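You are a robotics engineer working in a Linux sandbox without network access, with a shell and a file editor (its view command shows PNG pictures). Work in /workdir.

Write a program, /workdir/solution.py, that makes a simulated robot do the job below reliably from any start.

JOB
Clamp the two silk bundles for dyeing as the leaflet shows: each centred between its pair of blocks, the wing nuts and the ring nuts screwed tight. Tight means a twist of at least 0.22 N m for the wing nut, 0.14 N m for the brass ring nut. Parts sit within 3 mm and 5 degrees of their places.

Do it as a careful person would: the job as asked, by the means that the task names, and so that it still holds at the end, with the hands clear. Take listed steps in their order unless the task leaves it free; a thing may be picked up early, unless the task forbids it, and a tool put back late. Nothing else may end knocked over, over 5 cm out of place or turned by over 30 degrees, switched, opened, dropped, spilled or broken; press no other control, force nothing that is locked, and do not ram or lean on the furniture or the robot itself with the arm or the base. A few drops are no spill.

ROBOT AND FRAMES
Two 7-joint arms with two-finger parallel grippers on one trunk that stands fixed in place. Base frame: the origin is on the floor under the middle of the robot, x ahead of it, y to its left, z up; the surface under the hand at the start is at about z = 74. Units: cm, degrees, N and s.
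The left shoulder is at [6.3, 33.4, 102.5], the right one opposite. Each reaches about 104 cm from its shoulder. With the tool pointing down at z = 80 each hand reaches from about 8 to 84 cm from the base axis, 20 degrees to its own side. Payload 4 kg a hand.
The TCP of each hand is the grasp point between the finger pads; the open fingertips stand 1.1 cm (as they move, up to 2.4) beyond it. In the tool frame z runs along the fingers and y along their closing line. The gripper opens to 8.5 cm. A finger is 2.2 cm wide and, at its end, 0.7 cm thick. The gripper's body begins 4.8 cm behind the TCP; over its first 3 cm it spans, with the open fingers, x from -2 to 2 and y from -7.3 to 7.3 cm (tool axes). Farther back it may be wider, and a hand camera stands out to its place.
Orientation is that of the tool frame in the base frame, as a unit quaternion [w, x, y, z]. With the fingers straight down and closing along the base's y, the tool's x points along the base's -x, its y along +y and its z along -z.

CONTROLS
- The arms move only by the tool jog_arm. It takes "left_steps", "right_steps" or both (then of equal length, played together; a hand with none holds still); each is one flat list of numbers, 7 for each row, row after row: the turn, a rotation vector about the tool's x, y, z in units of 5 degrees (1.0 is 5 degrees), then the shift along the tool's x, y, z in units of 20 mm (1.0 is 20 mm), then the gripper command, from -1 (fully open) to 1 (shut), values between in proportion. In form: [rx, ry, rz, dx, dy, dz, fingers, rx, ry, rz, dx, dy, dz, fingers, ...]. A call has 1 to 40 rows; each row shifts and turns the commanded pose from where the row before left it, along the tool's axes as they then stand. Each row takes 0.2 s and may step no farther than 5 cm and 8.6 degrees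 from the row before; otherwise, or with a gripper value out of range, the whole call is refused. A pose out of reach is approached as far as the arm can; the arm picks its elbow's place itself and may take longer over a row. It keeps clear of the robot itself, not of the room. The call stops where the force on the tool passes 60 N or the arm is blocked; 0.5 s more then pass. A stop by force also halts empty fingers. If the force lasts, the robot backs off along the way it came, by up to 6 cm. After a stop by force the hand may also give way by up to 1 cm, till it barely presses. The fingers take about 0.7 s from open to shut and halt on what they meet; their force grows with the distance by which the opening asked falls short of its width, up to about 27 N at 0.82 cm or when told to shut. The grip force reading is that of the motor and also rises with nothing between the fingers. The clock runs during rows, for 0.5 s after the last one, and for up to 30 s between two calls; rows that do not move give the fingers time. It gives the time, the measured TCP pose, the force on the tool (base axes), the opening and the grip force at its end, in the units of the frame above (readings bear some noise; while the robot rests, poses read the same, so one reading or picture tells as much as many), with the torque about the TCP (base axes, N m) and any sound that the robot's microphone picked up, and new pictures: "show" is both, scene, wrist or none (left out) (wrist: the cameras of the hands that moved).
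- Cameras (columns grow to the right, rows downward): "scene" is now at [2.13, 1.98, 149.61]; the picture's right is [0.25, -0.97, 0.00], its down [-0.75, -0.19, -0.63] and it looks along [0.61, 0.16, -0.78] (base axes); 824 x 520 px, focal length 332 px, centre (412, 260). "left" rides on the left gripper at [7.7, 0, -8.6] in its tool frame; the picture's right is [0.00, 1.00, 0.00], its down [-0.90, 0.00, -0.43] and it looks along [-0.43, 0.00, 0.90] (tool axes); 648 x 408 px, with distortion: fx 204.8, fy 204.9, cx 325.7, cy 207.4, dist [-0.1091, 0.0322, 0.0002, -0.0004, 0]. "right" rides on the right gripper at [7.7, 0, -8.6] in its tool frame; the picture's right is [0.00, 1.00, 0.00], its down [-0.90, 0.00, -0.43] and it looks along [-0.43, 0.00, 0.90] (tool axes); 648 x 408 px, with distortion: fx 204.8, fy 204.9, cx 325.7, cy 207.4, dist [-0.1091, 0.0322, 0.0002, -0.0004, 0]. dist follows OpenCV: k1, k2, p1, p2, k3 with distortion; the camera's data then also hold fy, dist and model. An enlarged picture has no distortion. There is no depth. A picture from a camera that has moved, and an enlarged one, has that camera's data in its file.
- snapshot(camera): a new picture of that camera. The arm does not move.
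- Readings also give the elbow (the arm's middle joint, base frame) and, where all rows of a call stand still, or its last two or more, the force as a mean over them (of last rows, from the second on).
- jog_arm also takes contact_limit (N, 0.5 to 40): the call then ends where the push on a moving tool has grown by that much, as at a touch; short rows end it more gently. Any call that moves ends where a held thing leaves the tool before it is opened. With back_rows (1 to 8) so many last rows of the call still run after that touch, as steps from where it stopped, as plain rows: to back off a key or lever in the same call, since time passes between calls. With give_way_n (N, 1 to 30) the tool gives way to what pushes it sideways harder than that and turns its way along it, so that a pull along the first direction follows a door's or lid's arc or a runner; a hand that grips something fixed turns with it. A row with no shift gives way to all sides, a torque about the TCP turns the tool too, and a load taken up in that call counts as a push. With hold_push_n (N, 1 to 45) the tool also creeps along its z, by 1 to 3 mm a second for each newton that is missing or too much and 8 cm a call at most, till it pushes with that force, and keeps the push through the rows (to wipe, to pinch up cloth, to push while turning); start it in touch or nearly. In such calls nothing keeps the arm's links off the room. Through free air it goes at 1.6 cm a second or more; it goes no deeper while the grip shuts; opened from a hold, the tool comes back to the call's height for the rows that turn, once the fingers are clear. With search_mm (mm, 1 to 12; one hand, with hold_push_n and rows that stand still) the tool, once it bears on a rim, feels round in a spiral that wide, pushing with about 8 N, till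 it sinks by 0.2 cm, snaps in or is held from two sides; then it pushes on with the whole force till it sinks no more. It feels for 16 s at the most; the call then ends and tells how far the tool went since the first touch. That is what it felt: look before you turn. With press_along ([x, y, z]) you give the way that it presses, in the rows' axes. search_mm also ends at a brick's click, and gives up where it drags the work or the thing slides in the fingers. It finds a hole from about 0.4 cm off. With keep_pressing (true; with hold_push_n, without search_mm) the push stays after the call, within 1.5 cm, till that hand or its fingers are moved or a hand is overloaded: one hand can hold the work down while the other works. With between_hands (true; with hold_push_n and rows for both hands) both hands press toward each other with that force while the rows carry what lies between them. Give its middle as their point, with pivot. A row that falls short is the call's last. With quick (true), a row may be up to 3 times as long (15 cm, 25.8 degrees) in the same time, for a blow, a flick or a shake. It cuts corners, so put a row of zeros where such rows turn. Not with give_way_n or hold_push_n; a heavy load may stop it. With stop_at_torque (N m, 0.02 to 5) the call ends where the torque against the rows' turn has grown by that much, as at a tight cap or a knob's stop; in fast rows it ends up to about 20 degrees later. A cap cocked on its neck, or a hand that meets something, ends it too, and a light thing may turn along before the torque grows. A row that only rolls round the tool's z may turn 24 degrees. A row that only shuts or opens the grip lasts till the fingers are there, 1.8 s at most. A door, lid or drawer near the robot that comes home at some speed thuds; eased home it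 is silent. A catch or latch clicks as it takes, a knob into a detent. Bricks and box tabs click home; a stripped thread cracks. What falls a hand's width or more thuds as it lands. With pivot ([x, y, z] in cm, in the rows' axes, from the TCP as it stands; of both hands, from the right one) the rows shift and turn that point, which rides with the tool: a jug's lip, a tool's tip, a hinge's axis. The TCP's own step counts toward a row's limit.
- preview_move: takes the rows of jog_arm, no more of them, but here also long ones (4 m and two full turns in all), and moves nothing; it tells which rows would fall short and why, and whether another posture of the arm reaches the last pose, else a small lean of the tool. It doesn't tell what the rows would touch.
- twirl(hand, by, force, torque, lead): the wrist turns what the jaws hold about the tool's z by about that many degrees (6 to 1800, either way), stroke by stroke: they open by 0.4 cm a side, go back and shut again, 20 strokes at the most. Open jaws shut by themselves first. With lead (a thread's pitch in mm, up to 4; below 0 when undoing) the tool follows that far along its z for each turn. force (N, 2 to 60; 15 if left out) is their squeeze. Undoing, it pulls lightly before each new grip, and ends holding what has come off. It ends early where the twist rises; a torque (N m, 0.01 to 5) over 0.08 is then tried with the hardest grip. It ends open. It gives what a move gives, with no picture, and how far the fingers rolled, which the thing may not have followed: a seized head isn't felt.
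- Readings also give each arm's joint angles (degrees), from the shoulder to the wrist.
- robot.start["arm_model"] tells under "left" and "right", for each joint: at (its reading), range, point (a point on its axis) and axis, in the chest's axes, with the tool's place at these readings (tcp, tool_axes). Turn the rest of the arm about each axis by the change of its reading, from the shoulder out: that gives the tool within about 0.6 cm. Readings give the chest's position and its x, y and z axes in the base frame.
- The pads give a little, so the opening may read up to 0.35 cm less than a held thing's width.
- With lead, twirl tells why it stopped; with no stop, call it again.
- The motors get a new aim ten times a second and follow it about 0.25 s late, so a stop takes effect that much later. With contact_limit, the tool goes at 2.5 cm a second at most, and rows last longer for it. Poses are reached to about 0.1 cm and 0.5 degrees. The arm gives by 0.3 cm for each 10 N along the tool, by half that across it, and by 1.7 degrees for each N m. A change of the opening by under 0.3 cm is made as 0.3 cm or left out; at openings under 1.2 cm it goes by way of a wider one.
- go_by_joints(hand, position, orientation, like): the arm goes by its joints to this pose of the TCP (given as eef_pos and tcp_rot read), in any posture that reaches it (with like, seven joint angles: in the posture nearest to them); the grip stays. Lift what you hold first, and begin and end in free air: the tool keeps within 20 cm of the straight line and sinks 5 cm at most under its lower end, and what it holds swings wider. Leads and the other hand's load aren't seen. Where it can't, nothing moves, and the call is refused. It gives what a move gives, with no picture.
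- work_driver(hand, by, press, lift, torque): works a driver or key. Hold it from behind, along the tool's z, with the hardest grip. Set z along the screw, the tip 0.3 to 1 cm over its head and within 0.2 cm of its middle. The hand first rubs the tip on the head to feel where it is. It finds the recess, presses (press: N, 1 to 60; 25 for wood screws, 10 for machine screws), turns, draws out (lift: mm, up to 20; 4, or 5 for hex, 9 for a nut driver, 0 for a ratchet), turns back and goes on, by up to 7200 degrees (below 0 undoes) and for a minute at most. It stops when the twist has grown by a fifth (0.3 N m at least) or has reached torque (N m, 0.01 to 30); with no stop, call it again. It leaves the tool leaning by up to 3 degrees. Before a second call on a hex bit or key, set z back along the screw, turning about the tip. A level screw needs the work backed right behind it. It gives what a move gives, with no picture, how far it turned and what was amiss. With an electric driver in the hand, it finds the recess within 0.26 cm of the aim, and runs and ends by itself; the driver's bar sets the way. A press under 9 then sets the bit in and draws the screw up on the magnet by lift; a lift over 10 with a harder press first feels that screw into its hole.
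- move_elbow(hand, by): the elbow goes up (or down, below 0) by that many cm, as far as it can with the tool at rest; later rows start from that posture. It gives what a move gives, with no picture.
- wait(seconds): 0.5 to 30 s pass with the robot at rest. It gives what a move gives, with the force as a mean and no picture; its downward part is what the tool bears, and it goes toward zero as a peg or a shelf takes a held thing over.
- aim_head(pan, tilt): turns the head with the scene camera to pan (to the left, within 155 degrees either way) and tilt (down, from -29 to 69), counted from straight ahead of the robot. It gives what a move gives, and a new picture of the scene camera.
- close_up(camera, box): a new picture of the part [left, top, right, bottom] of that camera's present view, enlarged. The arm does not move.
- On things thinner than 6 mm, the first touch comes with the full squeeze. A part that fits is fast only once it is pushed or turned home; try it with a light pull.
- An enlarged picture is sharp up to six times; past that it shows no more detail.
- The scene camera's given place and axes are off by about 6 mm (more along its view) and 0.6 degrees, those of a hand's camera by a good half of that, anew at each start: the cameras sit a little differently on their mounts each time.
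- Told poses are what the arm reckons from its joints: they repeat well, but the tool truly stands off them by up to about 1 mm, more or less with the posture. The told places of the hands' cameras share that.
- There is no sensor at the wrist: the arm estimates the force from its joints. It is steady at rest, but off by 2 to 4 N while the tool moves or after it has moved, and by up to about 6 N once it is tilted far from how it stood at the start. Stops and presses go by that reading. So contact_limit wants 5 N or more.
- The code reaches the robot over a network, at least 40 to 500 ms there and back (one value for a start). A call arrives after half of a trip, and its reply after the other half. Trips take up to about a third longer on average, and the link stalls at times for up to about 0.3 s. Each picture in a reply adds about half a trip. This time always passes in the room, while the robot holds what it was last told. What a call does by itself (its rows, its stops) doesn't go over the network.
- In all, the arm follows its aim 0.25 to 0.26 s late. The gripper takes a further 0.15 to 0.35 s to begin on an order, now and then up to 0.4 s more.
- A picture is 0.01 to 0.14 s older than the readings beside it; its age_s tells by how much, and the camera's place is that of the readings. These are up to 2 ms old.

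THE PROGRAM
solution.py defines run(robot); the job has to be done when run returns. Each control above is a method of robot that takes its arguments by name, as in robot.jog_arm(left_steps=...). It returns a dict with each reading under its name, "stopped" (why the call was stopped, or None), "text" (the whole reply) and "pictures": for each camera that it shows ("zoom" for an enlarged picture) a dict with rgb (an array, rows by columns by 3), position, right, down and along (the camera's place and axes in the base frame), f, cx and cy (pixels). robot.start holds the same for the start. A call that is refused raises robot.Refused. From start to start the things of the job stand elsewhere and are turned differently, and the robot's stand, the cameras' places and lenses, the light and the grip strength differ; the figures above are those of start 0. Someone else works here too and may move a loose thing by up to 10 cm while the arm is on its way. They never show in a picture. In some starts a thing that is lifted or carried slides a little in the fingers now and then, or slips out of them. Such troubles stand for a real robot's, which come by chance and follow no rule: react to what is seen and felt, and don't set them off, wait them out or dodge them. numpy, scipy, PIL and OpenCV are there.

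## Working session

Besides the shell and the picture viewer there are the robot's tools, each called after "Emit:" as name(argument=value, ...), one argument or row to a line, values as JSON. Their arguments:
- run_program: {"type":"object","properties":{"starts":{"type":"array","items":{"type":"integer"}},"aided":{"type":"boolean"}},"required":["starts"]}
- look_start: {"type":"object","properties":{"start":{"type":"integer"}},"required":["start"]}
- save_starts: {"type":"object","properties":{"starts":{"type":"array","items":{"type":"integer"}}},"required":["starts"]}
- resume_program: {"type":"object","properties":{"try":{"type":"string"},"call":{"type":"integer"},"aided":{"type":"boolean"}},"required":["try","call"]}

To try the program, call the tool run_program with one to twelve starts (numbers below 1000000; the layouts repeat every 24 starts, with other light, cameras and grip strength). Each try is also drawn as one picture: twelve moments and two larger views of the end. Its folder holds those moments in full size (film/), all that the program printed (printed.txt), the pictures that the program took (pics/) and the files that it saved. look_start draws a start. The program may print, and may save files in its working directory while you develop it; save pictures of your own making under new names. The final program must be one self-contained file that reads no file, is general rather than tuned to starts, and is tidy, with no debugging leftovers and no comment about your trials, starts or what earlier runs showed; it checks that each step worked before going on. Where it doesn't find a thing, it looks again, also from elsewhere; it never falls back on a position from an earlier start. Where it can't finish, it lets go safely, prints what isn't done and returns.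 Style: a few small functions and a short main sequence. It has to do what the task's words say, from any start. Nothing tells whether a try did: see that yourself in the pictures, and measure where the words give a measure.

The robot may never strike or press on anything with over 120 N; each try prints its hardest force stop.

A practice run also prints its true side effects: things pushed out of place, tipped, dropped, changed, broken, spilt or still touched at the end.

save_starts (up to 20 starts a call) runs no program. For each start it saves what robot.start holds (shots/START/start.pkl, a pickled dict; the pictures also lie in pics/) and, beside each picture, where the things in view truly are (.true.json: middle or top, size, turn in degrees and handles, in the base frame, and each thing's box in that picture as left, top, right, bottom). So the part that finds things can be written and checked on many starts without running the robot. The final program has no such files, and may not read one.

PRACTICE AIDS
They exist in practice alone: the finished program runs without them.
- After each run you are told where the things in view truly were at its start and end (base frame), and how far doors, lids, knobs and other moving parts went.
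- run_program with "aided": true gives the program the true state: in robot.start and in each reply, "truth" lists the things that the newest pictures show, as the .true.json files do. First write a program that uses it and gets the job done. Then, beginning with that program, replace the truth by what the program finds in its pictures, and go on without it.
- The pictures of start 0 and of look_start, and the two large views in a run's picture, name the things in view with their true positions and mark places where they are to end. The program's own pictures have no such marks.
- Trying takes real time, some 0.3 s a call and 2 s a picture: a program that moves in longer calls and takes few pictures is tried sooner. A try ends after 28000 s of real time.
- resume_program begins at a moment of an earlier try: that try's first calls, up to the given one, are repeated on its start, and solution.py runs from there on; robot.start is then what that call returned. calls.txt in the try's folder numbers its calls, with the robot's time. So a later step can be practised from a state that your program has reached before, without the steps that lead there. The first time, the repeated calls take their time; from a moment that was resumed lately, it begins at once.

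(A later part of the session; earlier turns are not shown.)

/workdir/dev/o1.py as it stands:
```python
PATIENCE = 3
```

```bash
cd /workdir && cat dev/p8_*.py dev/p9_*.py; cat dev/build.sh; cat dev/debug.py; cat dev/e13.py; cat dev/x3.py; cat dev/res.sh dev/ev.sh dev/lg.sh
```

```text
# ---------------------------------------------------------------- screwing the nuts

WIDE = 5.4    # an opening at which the fingers can turn round either nut


def screw(bench, arm, nut, angle, **options):
    """Turns the hand clockwise about the nut in its fingers, sinking with the thread."""
    start = arm.pose
    axis = shift(*apply(start, (inv(start) @ bench.base.pose @ nut.pose)[:3, 3] * [1, 0, 1]))
    arm.follow([axis @ shift(z=-PITCH * a / 360) @ turn(z=-a) @ inv(axis) @ start
                for a in np.linspace(0, angle, int(angle / 8) + 3)[1:]], **options)
    nut.pose = nut.pose @ shift(z=-PITCH * angle / 360) @ turn(z=heading(arm.pose) - heading(start))
    nut.screwed += angle


def stroke_left(arm):
    return arm.roll(arm.pose) - arm.rolls[0] - 25


def height(bench, index):
    """How far a nut stands over its seat."""
    return (bench.fitted[index].pose - LEAFLET[index][1])[2, 3]


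def touch(arm, tool):
    """Lowers the hand toward a pose till it bears lightly; how high it then stands."""
    arm.move(shift(z=0.6 + (tool - arm.pose)[2, 3]) @ arm.pose, step=0.4)
    arm.settle(shift(z=0.6) @ tool)
    arm.jog([np.eye(4)] * 8, hold_push_n=6)
    return arm.pose[2, 3]


def feel_for_rod(bench, move):
    """Sets the held ring nut beside its aim, then at and round it, till the rod's tip enters its blind hole."""
    arm, place = move.arm, inv(bench.base.pose) @ move.goal
    for side in 1, -1, 1:
        tool = approach(bench, move, place)
        rim = touch(arm, tool @ shift(y=0.35 * side))
        if any(0.08 < rim - touch(arm, tool @ sidestep) < 0.35 for sidestep in SIDESTEPS):
            return place
    raise Trouble("the ring nut does not go onto its rod")


def start_nut(bench, move):
    """Sets the held nut on its rod and gives it its first turn, with a light push."""
    arm, kind = move.arm, move.part.kind
    nut = Part(kind, (feel_for_rod if kind is RING_NUT else bring)(bench, move))
    bench.fitted.append(nut)
    arm.held = None
    screw(bench, arm, nut, max(stroke_left(arm), 10.0), hold_push_n=6)


def nut_grasp(bench, arm, nut):
    """The tool pose on a nut from which the longest stroke can be made."""
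    grasp = next(grasps(nut.kind.grips[0], (0,)))[1]
    tools = [bench.base.pose @ nut.pose @ spin @ grasp for spin in nut.kind.spins]
    return min(tools, key=lambda tool: (arm.rolls[1] + 10 - arm.roll(tool)) % 360)


def regrip(bench, arm, index):
    """Opens, turns back, measures the nut on its rod and grips it again."""
    nut = bench.fitted[index]
    arm.open(WIDE)
    arm.move(shift(z=0.3) @ nut_grasp(bench, arm, nut), step=1.0)
    view = arm.look(bench.stack[index].corners, 1.5)
    bench.measure_base(arm, 0.5, [view])
    seen = bench.measure(arm, bench.stack[index], [0.002, 0.15, 0.3, 0, 0, 10], [view], range(-15, 46, 15))
    if seen is None:
        if nut.screwed < 270:
            bench.fitted.remove(nut)
        raise Trouble(f"the {nut.kind.name} is not to be seen on its rod")
    seen = inv(bench.base.pose) @ seen
    nut.pose = shift(nut.pose[0, 3], 0, seen[2, 3]) @ turn(z=heading(seen))
    arm.settle(nut_grasp(bench, arm, nut))
    arm.shut()
    if abs(arm.width - nut.kind.grips[0].width) > 0.3:
        raise Trouble(f"the fingers have not closed on the {nut.kind.name}")


def go_to_nut(bench, index):
    """Brings the nearer hand over a nut, unless it is there already."""
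    nut = bench.fitted[index]
    there = [arm for arm in bench.arms if gap(arm.pose, nut_grasp(bench, arm, nut)) < 1]
    if there:
        return there[0]
    arm = min(bench.arms, key=lambda arm: norm(arm.span(nut_grasp(bench, arm, nut))))
    arm.open(WIDE)
    bench.travel(arm, arm.within_reach(shift(z=3.5) @ nut_grasp(bench, arm, nut)))
    bench.measure_base(arm, 1.0)
    return arm


def run_down(bench, index):
    """Screws a nut down, half a turn at a time, till by eye or by the count of turns it is near its seat."""
    arm, nut = go_to_nut(bench, index), bench.fitted[index]
    while min(height(bench, index), nut.kind.let_go - PITCH * nut.screwed / 360) > 0.13:
        regrip(bench, arm, index)
        push = {"hold_push_n": 6} if height(bench, index) > nut.kind.let_go - 0.08 else {}
        screw(bench, arm, nut, stroke_left(arm), **push)
    arm.open(WIDE)


def steadying_pose(bench, arm, nut):
    """Where on the base shut fingers can bear on the plate's margin, clear of the hand that turns the nut."""
    relief, options = bench.relief(), []
    own_side = np.sign(apply(inv(bench.base.pose), arm.shoulder)[0])
    spots = [(6 * own_side, 4.1, 0), (0, 4.35, 5), (-6 * own_side, 4.1, 12)]
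    for (x, y, cost), side, roll, lean in itertools.product(spots, (-1, 1), range(-40, 41, 10), (48, 55, 62)):
        point = apply(bench.base.pose, [x, y * side, PLATE])
        tool = pointing_down(point, bearing(point - arm.shoulder) + roll, lean) @ shift(1.1, 0, -fingertip(0))
        skin = apply(inv(nut.pose) @ tool, gripper_skin(0.0, 0.0, 0.0))
        room = (norm(skin[:, :2], axis=1) - np.interp(skin[:, 2], [0, 4, 8, 10], [4, 7.3, 7.3, 10])).min()
        cost += strain(arm, tool @ shift(z=-1.2), relief, 0.0, 0.0, 0.0) / 2 + (roll / 20) ** 2
        cost += 2 * max(0.0, 4 - room) + max(0.0, 40 - norm(arm.span(tool))) / 3
        options.append((cost if room > 1 else np.inf, inv(bench.base.pose) @ tool))
    cost, tool = cheapest(options)
    if cost == np.inf:
        raise Trouble("there is no room to steady the base")
    return tool


@contextlib.contextmanager
def steadied(bench, arm, nut):
    """Holds the base down with one hand, so that it does not turn with the nut."""
    on_base = steadying_pose(bench, arm, nut)
    tool = bench.base.pose @ on_base
    back = -unit(tool[:2, 2])
    far, near = pointing_down(tool[:3, 3] + [*13 * back, 10], bearing(-back), 30), shift(*2 * back, 3) @ tool
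    arm.shut()
    try:
        arm.move(far, near, step=1.5)
        bench.measure_base(arm, 1.0)
        tool = bench.base.pose @ on_base
        arm.move(shift(z=1) @ tool, step=1.0)
        arm.feel_to(shift(z=-0.2) @ tool, 0.15)
        arm.jog([np.eye(4)] * 4, hold_push_n=16, keep_pressing=True,
                press_along=([*0.3 * back, -1] @ tool[:3, :3]).tolist())
        if gap(arm.pose, tool) > 0.8:
            raise Trouble("the steadying hand does not bear on the plate")
        yield
    finally:
        arm.move(shift(z=1.5) @ arm.pose, near, far, step=1.5)
        bench.park(arm)


def twist_home(bench, arm, nut):
    """One stroke in small steps; tells whether the nut has stood firm against its full twist.

    The twist reading is rough, so the hand goes on till the reading stays well over the twist asked
    for, or till the seated nut begins to pry the fingers apart.
    """
    twists = [arm.twist]
    while stroke_left(arm) > 0:
        screw(bench, arm, nut, 10)
        twists.append(arm.twist)
        if arm.width > nut.kind.grips[0].width + 0.15 or min(twists[-2:]) - min(twists) > 0.9:
            return arm.twist - min(twists) > nut.kind.tight
    return False


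def tighten(bench, index, lowest=-np.inf):
    """Screws a nut on, with the base steadied, till it is tight or down to a height; tells whether it is tight."""
    arm, nut = go_to_nut(bench, index), bench.fitted[index]
    with steadied(bench, bench.other(arm), bench.stack[index]):
        try:
            for _ in range(14):
                regrip(bench, arm, index)
                tight = twist_home(bench, arm, nut)
                if tight or height(bench, index) < lowest:
                    break
            else:
                raise Trouble(f"the {nut.kind.name} does not come tight")
        finally:
            arm.open(WIDE)
    arm.move(bench.aloft(arm, arm.pose), step=1.5)
    if tight and height(bench, index) > 0.4:
        raise Trouble(f"the {nut.kind.name} sticks above its seat")
    return tight


def tighten_evenly(bench, index, other):
    """Tightens the two wing nuts by turns, so that the top bar stays level, till both stand firm."""
    was_tight = False
    for _ in range(10):
        tight = tighten(bench, index, height(bench, other) - 0.06)
        if tight and was_tight:
            return
        index, other, was_tight = other, index, tight
    raise Trouble("the wing nuts do not come tight")


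# ---------------------------------------------------------------- the job

def get_ready(bench):
    """Brings the arms to rest with their elbows up, calibrates the hand cameras and finds everything."""
    for arm in bench.arms:
        arm.go_by_joints(arm.rest)
        arm.parked = True
    for arm in bench.arms:
        if not arm.calibrate():
            arm.move(shift(y=-0.5 * arm.rest[1, 3]) @ arm.rest)
            if not arm.calibrate():
                raise Trouble(f"the {arm.side} camera does not see its fingers")
    bench.find_base()
    bench.take_stock()
    for kind in bench.missing():
        bench.find(kind, bench.base.centre)


def clear_the_way(bench):
    """Moves to a free spot any washer or nut that the finished stack would shut in."""
    tower = [Part(kind, bench.base.pose @ place) for kind, place in LEAFLET if kind not in HARDWARE]
    for part in [part for part in bench.loose if part.kind in HARDWARE]:
        for _ in range(4):
            later = bench.relief(part, tower)
            spots = list(itertools.islice(free_spots(bench, part.kind, later), 30))
            if plan_move(bench, part, part.pose, False, later)[0] < np.inf:
                break
            goal = min(spots, key=lambda pose: plan_move(bench, Part(part.kind, pose), pose, False, later)[0])
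            cost, move = plan_move(bench, part, goal, False, bench.relief(part))
            if cost < np.inf and take(bench, move):
                set_down(bench, move.arm, move.goal)
                break


def goal_for(bench, kind):
    """Where the next part of a kind is to be let go."""
    place = next(place for wanted, place in LEAFLET[len(bench.fitted):] if wanted is kind)
    return bench.base.pose @ shift(z=kind.let_go) @ place


def assemble(bench, count):
    """Puts the leaflet's parts on the base, in order, till there are so many."""
    for _ in range(8 * count):
        if len(bench.fitted) >= count:
            return
        kind = LEAFLET[len(bench.fitted)][0]
        parts = [part for part in bench.loose if part.kind is kind]
        if not parts:
            raise Trouble(f"no {kind.name} is to be seen")
        move = plan(bench, parts, goal_for(bench, kind))
        if not take(bench, move):
            continue
        if not move.final:
            set_down(bench, move.arm, move.goal)
        elif kind in NUTS:
            start_nut(bench, move)
        else:
            lay(bench, move)
    raise Trouble("the stack does not grow")


def put_on_nut(bench, index):
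    assemble(bench, index + 1)
    run_down(bench, index)


def free_hand(bench, arm):
    if arm.held:
        set_aside(bench, arm)
    else:
        arm.open(max(arm.width, 2.6) + 0.8)
    arm.move(bench.aloft(arm, arm.pose), step=1.5)
    bench.park(arm)


def look_at_base(bench):
    """Measures the base anew from three sides, or finds it again; the arm and its views."""
    arm, views = bench.survey(bench.base.centre, 12)
    try:
        for slack in 2.0, 0.5:
            bench.measure_base(arm, slack, views[:2])
    except Trouble:
        bench.find_base()
        raise
    return arm, views


def top_sits(bench):
    """Whether the block or bundle on top of the stack, if there is one, is still in its place."""
    if not bench.fitted or bench.fitted[-1].kind in ON_RODS:
        return True
    arm, views = look_at_base(bench)
    seen = measure_laid(bench, arm, bench.stack[-1], views)
    return seen is not None and sits(seen, bench.stack[-1].pose, 0.22)


def on_its_rod(bench, part):
    """Whether the part that is due next has dropped onto its rod."""
    kind, place = LEAFLET[len(bench.fitted)]
    error = inv(bench.base.pose @ place) @ part.pose
    return (part.kind is kind and kind in ON_RODS and tilt(error) < 8 and norm(error[:2, 3]) < 0.5
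            and abs(error[2, 3]) < 0.5 + kind.let_go * (kind in NUTS))


def clear_strays(bench, near):
    """Finds the missing parts, and moves those that lie on something or have fallen over to free spots."""
    for _ in range(8):
        for kind in bench.missing():
            bench.find(kind, near)
        stray = max(filter(bench.astray, bench.loose), key=lambda part: part.centre[2], default=None)
        if stray is None:
            return
        if on_its_rod(bench, stray):
            place = LEAFLET[len(bench.fitted)][1]
            bench.fitted.append(Part(stray.kind, levelled(inv(bench.base.pose) @ stray.pose)))
            bench.fitted[-1].pose[:2, 3] = place[:2, 3]
            bench.loose.remove(stray)
            continue
        move = plan(bench, [stray], goal_for(bench, stray.kind))
        if take(bench, move):
            set_down(bench, move.arm, move.goal)
            near = move.goal[:3, 3]
    raise Trouble("a part will not lie flat")


def recover(bench):
    """After a trouble: empties the hands, finds what has been lost, clears it away and checks the clamp."""
    busy = [arm for arm in bench.arms if not arm.parked]
    near = busy[0].pose[:3, 3] if busy else bench.base.centre
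    for arm in busy:
        free_hand(bench, arm)
    look_at_base(bench)
    clear_strays(bench, near)
    while not top_sits(bench):
        bench.fitted.pop()
        clear_strays(bench, bench.base.centre)


PATIENCE = 6    # the job is given up when the same trouble has come so many times
STEPS = [("finding the parts", get_ready), ("freeing shut-in parts", clear_the_way),
         ("stacking blocks, bundles, bars and washers", assemble, 10),
         ("putting on the first wing nut", put_on_nut, 10), ("putting on the second wing nut", put_on_nut, 11),
         ("tightening the wing nuts", tighten_evenly, 11, 10),
         ("putting on the first ring nut", put_on_nut, 12), ("tightening the first ring nut", tighten, 12),
         ("putting on the second ring nut", put_on_nut, 13), ("tightening the second ring nut", tighten, 13)]


def run(robot):
    bench, steps, troubles, upset = Bench(robot), list(STEPS), Counter(), False
    while steps and max(troubles.values(), default=0) < PATIENCE:
        _, action, *arguments = steps[0]
        try:
            if upset and action is not get_ready:
                recover(bench)
            action(bench, *arguments)
            steps, upset = steps[1:], False
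        except (Trouble, robot.Refused) as trouble:
            print("Trouble:", trouble)
            troubles[str(trouble).split(":")[0]] += 1
            upset = True
    for arm in bench.arms:
        with contextlib.suppress(Trouble, robot.Refused):
            if bench.base and not arm.parked:
                free_hand(bench, arm)
            bench.park(arm)
    print("Not done: " + "; ".join(step[0] for step in steps) if steps else "The clamp is built and tight.")
#!/bin/sh
# ./dev/build.sh [extra dev files...]  -> solution.py
cd /workdir && cat dev/p[1-9]_*.py "$@" > solution.py && python3 -m py_compile solution.py && wc -l solution.py


# ======== DEV ONLY ========
import os as _os, time as _time, pickle as _pickle
np.set_printoptions(precision=2, suppress=True, linewidth=200)
_S = dict(t=0.0, n=0, calls=0, t0=_time.time())
def _p6(T): return ' '.join(f'{v:.2f}' for v in T[:3, 3]) + ' r ' + ' '.join(f'{v:.1f}' for v in rotation_of(T))
_print = print
def _log(*a):
    with open('log.txt', 'a') as f: _print(f"[{_S['t']:.0f}s c{_S['calls']}]", *a, file=f)
def print(*a): _log('###', *a); _print(f"[{_S['t']:.0f}s]", str(a[-1])[:70])
class _Robot:
    def __init__(s, r): s._r = r; s.start = r.start; s.Refused = r.Refused
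    def __getattr__(s, n):
        def call(**k):
            r = getattr(s._r, n)(**k); _S['calls'] += 1; _S['t'] = r.get('time_s') or _S['t']; _S['truth'] = r.get('truth') or _S.get('truth')
            if n == 'jog_arm':
                h = 'left' if 'left_steps' in k else 'right'
                if r.get('stopped') or 'stop_at_torque' in k or 'hold_push_n' in k:
                    _log('   jog', h[0], r[h + '_eef_pos'], 'F', r[h + '_force'], 'Mz', r[h + '_moment'][2], 'w', r[h + '_gripper_width'], 'j', [round(j) for j in r[h + '_joint angles']], (r.get('stopped') or '')[:110])
                e = [l for l in r['text'].split('\n') if l and not l.startswith(('left_', 'right_', 'time_s', 'chest', 'head', 'stopped in', 'left joints', 'right joints'))]
                if e: _log('   >>', str(e)[:300])
            return r
        return call
_fit0 = Fit.__init__
def _fit(s, views, shape, guess, spread, frame=None, cover=(), tries=3):
    _fit0(s, views, shape, guess, spread, frame, cover, tries)
    if views[0].size[0] > 700 or tries < 3: return
    _S['n'] += 1; name = ([k.name for k in (BASE, RED, YELLOW, CREAM, BAR, WASHER, WING_NUT, RING_NUT) if k.shape is shape] + ['pads'])[0].split()[-1 if shape in (BASE.shape, BAR.shape, BUNDLE) else 0]
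    _log(f"  fit{_S['n']} {name} s={s.support:.2f} at", s.pose[:3, 3], f'y{heading(s.pose):.1f} t{tilt(s.pose):.1f} d', _p6(inv(s.frame) @ s.pose @ inv(s.local)))
    ims = []
    for v in views:
        im = v.rgb[..., ::-1].copy(); P, D = v.edges_of(shape, s.pose, cover)
        if len(P):
            px = v.project(apply(s.pose, P))
            for p, e in zip(px[::2], v.edge_offsets(px, v.normals(s.pose, P, D), 3)[::2]):
                cv2.circle(im, tuple(int(round(q)) for q in p * 16), 12, (0, 255, 0) if abs(e) < 1 else (0, 255, 255) if abs(e) < 3.5 else (0, 0, 255), -1, cv2.LINE_AA, 4)
        ims.append(cv2.resize(im, (648, 411)))
    cv2.imwrite(f"f{_S['n']:03d}.jpg", np.hstack(ims), [1, 88])
    _pickle.dump(dict(name=name, views=[(cv2.imencode('.jpg', v.rgb, [1, 97])[1], v.f, v.centre, v.pose, [c.astype(np.float32) for c in v.cover]) for v in views], guess=guess, spread=spread, frame=frame, cover=[c.astype(np.float32) for c in cover], pose=s.pose), open(f"f{_S['n']:03d}.pkl", 'wb'))
Fit.__init__ = _fit
def _wrap(name, before=None, after=None, owner=None):
    f = getattr(owner, name) if owner else globals()[name]
    def g(*a, **k):
        if before: _log(name, before(*a, **k))
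        r = f(*a, **k)
        if after: _log(name, '->', after(r, *a, **k))
        return r
    setattr(owner, name, g) if owner else globals().__setitem__(name, g)
_wrap('take', lambda b, m: f"{m.part.kind.name} {m.arm.side} at {m.part.pose[:3,3]} grasp {m.grasp[:3,3]} lean {180-tilt(m.grasp):.0f} roll {m.arm.roll(m.part.pose@m.grasp):.0f}>{m.arm.roll(m.goal@m.grasp):.0f} {'' if m.final else 'RELAY '+str(m.goal[:2,3])+f' tilt {tilt(m.part.pose):.0f}>{tilt(m.goal):.0f} hand {180-tilt(m.part.pose@m.grasp):.0f}>{180-tilt(m.goal@m.grasp):.0f} w {m.grip.width}'} real {_time.time()-_S['t0']:.0f}", lambda r, b, m: f'{r} w {m.arm.width}')
_wrap('regrip', None, lambda r, b, a, i: f'{i} height {height(b,i):.3f} screwed {b.fitted[i].screwed:.0f} w {a.width} real {_time.time()-_S["t0"]:.0f}')
_TW = []
_screw0 = screw
def screw(b, a, i, angle, **k):
    _screw0(b, a, i, angle, **k); _TW.append(f'{a.twist:.2f}/{a.width:.2f}')
_wrap('twist_home', lambda *a: _TW.clear() or '', lambda r, *a: f'{r} ' + ' '.join(_TW))
_wrap('find', lambda b, k, near: f'{k.name} near {near}', lambda r, b, k, near: f'{b.loose[-1].kind.name if b.loose else None} {b.loose and b.loose[-1].centre} tilt {b.loose and round(tilt(b.loose[-1].pose))} missing {[k.name for k in b.missing()]} ' + str([(t['centre'], t['tilt']) for t in _S.get('truth') or [] if k.name.split()[0] in t['name'] and k.name.split()[-1] in t['name']]), Bench)
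_wrap('fit_any_way_up', None, lambda r, v, k, c: f'lead {c} -> {Part(k, r).centre} tilt {tilt(r):.0f}')
_wrap('recover', lambda b: _dump(b))
_wrap('take_stock', None, lambda r, b: [(p.kind.name[:6], *np.round(p.pose[:3, 3], 1).tolist(), round(heading(p.pose))) for p in b.loose], Bench)
_wrap('measure', None, lambda r, b, a, p, *x: None if r is None else 'base' if p.kind is BASE else 'in base ' + _p6(inv(b.base.pose) @ r), Bench)
_KINDS = {k.name: k for k in (BASE, RED, YELLOW, CREAM, PINK, BAR, WASHER, WING_NUT, RING_NUT, WASHER_RAIL)}
def _dump(b):
    pk = lambda L: [(p.kind.name, p.pose.tolist(), float(p.screwed)) for p in L]
    d = dict(head=b.head_correction.tolist(), mat=b.mat.tolist(), base=b.base.pose.tolist(), loose=pk(b.loose), rails=pk(b.rails), fitted=pk(b.fitted), step=_S.get('step'),
             arms=[(a.bias.tolist(), a.correction.tolist(), float(a.command), a.parked) for a in b.arms])
    open(f"state_{_S['calls']}.txt", 'w').write(repr(d)); return f'STATE n={len(b.fitted)}'
_wrap('plan', lambda b, *a: _dump(b))
_wrap('tighten', lambda b, *a: _dump(b))
_wrap('touch', None, lambda r, a, t: _p6(inv(t) @ a.pose) + f' z {r:.3f}')
_binit = Bench.__init__
def _bi(b, robot):
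    if _RESUME and 'left_tcp_rot' not in robot.start: robot.start = robot.wait(seconds=0.5)
    _binit(b, robot); _S['bench'] = b
    if _RESUME:
        for h in 'left', 'right': robot.start.setdefault('pictures', {})[h] = robot.snapshot(camera=h)['pictures'][h]
        d = _RESUME; up = lambda L: [Part(_KINDS[k], np.array(p), *r) for k, p, *r in L]
        b.head_correction, b.mat, b.base = np.array(d['head']), np.array(d['mat']), Part(BASE, np.array(d['base']))
        b.loose, b.rails, b.fitted = up(d['loose']), up(d['rails']), up(d['fitted'])
        for a, (bias, c, cmd, parked) in zip(b.arms, d['arms']): a.bias, a.correction, a.command, a.parked = np.array(bias), np.array(c), cmd, parked
Bench.__init__ = _bi
def _stepper(i, f):
    def g(*a): _S['step'] = i; return f(*a)
    return g
STEPS = [(s[0], _stepper(i, s[1]), *s[2:]) for i, s in enumerate(STEPS)]
_RESUME, _LAST, _AFTER = None, 99, None
_run = run
def run(robot):
    global STEPS
    STEPS = STEPS[_RESUME['step'] if _RESUME else 0:_LAST]
    _run(_Robot(robot))
    if _AFTER: _AFTER(_S['bench'])
    print(f"END real {round(_time.time() - _S['t0'])}")

# fault injection: let go of the held part somewhere along its way
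_INJ = dict(p=0.5, kinds=None, left=None, done=set(), rnd=None, lo=1, hi=62)
_take1 = take
def take(b, m):
    if _INJ['rnd'] is None: _INJ['rnd'] = np.random.default_rng(int(abs(b.arms[0].correction[0, 3]) * 1e6) % 100000 + _INJ.get('seed', 0))
    r, n = _INJ['rnd'], len(b.fitted); _INJ['left'] = None
    if m.final and n not in _INJ['done'] and (_INJ['kinds'] is None or m.part.kind in _INJ['kinds']):
        if r.random() < _INJ['p']: _INJ['left'] = r.uniform(1.5, 5) if r.random() < 0.2 else r.uniform(_INJ['lo'], _INJ['hi']); _INJ['n'] = n
    return _take1(b, m)
_jog1 = Arm.jog
def _jog(s, steps, **o):
    if s.held and _INJ['left'] is not None:
        d = np.cumsum([norm(x[:3, 3]) for x in steps])
        if d[-1] > _INJ['left']:
            k = int(np.searchsorted(d, _INJ['left'])) + 1; _INJ['left'] = None; _INJ['done'].add(_INJ['n'])
            _jog1(s, steps[:k], **o); b = _S['bench']
            _log('### INJECT', s.held.kind.name, 'in base', (inv(b.base.pose) @ s.pose @ s.held.pose)[:3, 3])
            s.command = 1 - (s.width + 0.7) / 4.25; _jog1(s, [np.eye(4)] * 3); s.command = 1.0
            _jog1(s, [np.eye(4)]); return _jog1(s, steps[k:] + [np.eye(4)], **o)
        _INJ['left'] -= d[-1]
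    return _jog1(s, steps, **o)
Arm.jog = _jog
_LAST = 3
PATIENCE = 5
def print(*a): _log('###', *a); (_print(f"[{_S['t']:.0f}s]", str(a[-1])[:50]) if 'Trouble' not in a[0] else 0)
#!/bin/sh
# res.sh run call [extra files]
cd /workdir; r=$1; c=$2; shift; shift; echo "_RESUME = $(cat runs/$r/state_$c.txt)" > dev/o2.py; dev/build.sh dev/debug.py dev/o1.py dev/o2.py "$@"
#!/bin/sh
# ev.sh run : events
grep -E "###|find ->|RELAY" /workdir/runs/$1/log.txt | sed -E 's/  +/ /g; s/### //; s/Trouble: the //; s/ has slipped out of the fingers/ SLIP/; s/grasp \[[^]]*\] //; s/ real [0-9]+//; s/missing \[\] //; s/\[ /[/g' | grep -v SLIP | cut -c1-${2:-150}
#!/bin/sh
# lg.sh run t0 t1 [width]
awk -v a=$2 -v b=$3 '{t=substr($1,2)+0; if(t>=a&&t<=b)print}' /workdir/runs/$1/log.txt | grep -v "measure -> base" | sed 's/  */ /g' | cut -c1-${4:-150}
```

```bash
cd /workdir && mkdir -p dev/bak3 && cp dev/p[1-9]_*.py dev/bak3/ && echo "PATIENCE = 4" > dev/o1.py && dev/build.sh dev/debug.py dev/o1.py
```

```text
1742 solution.py
```

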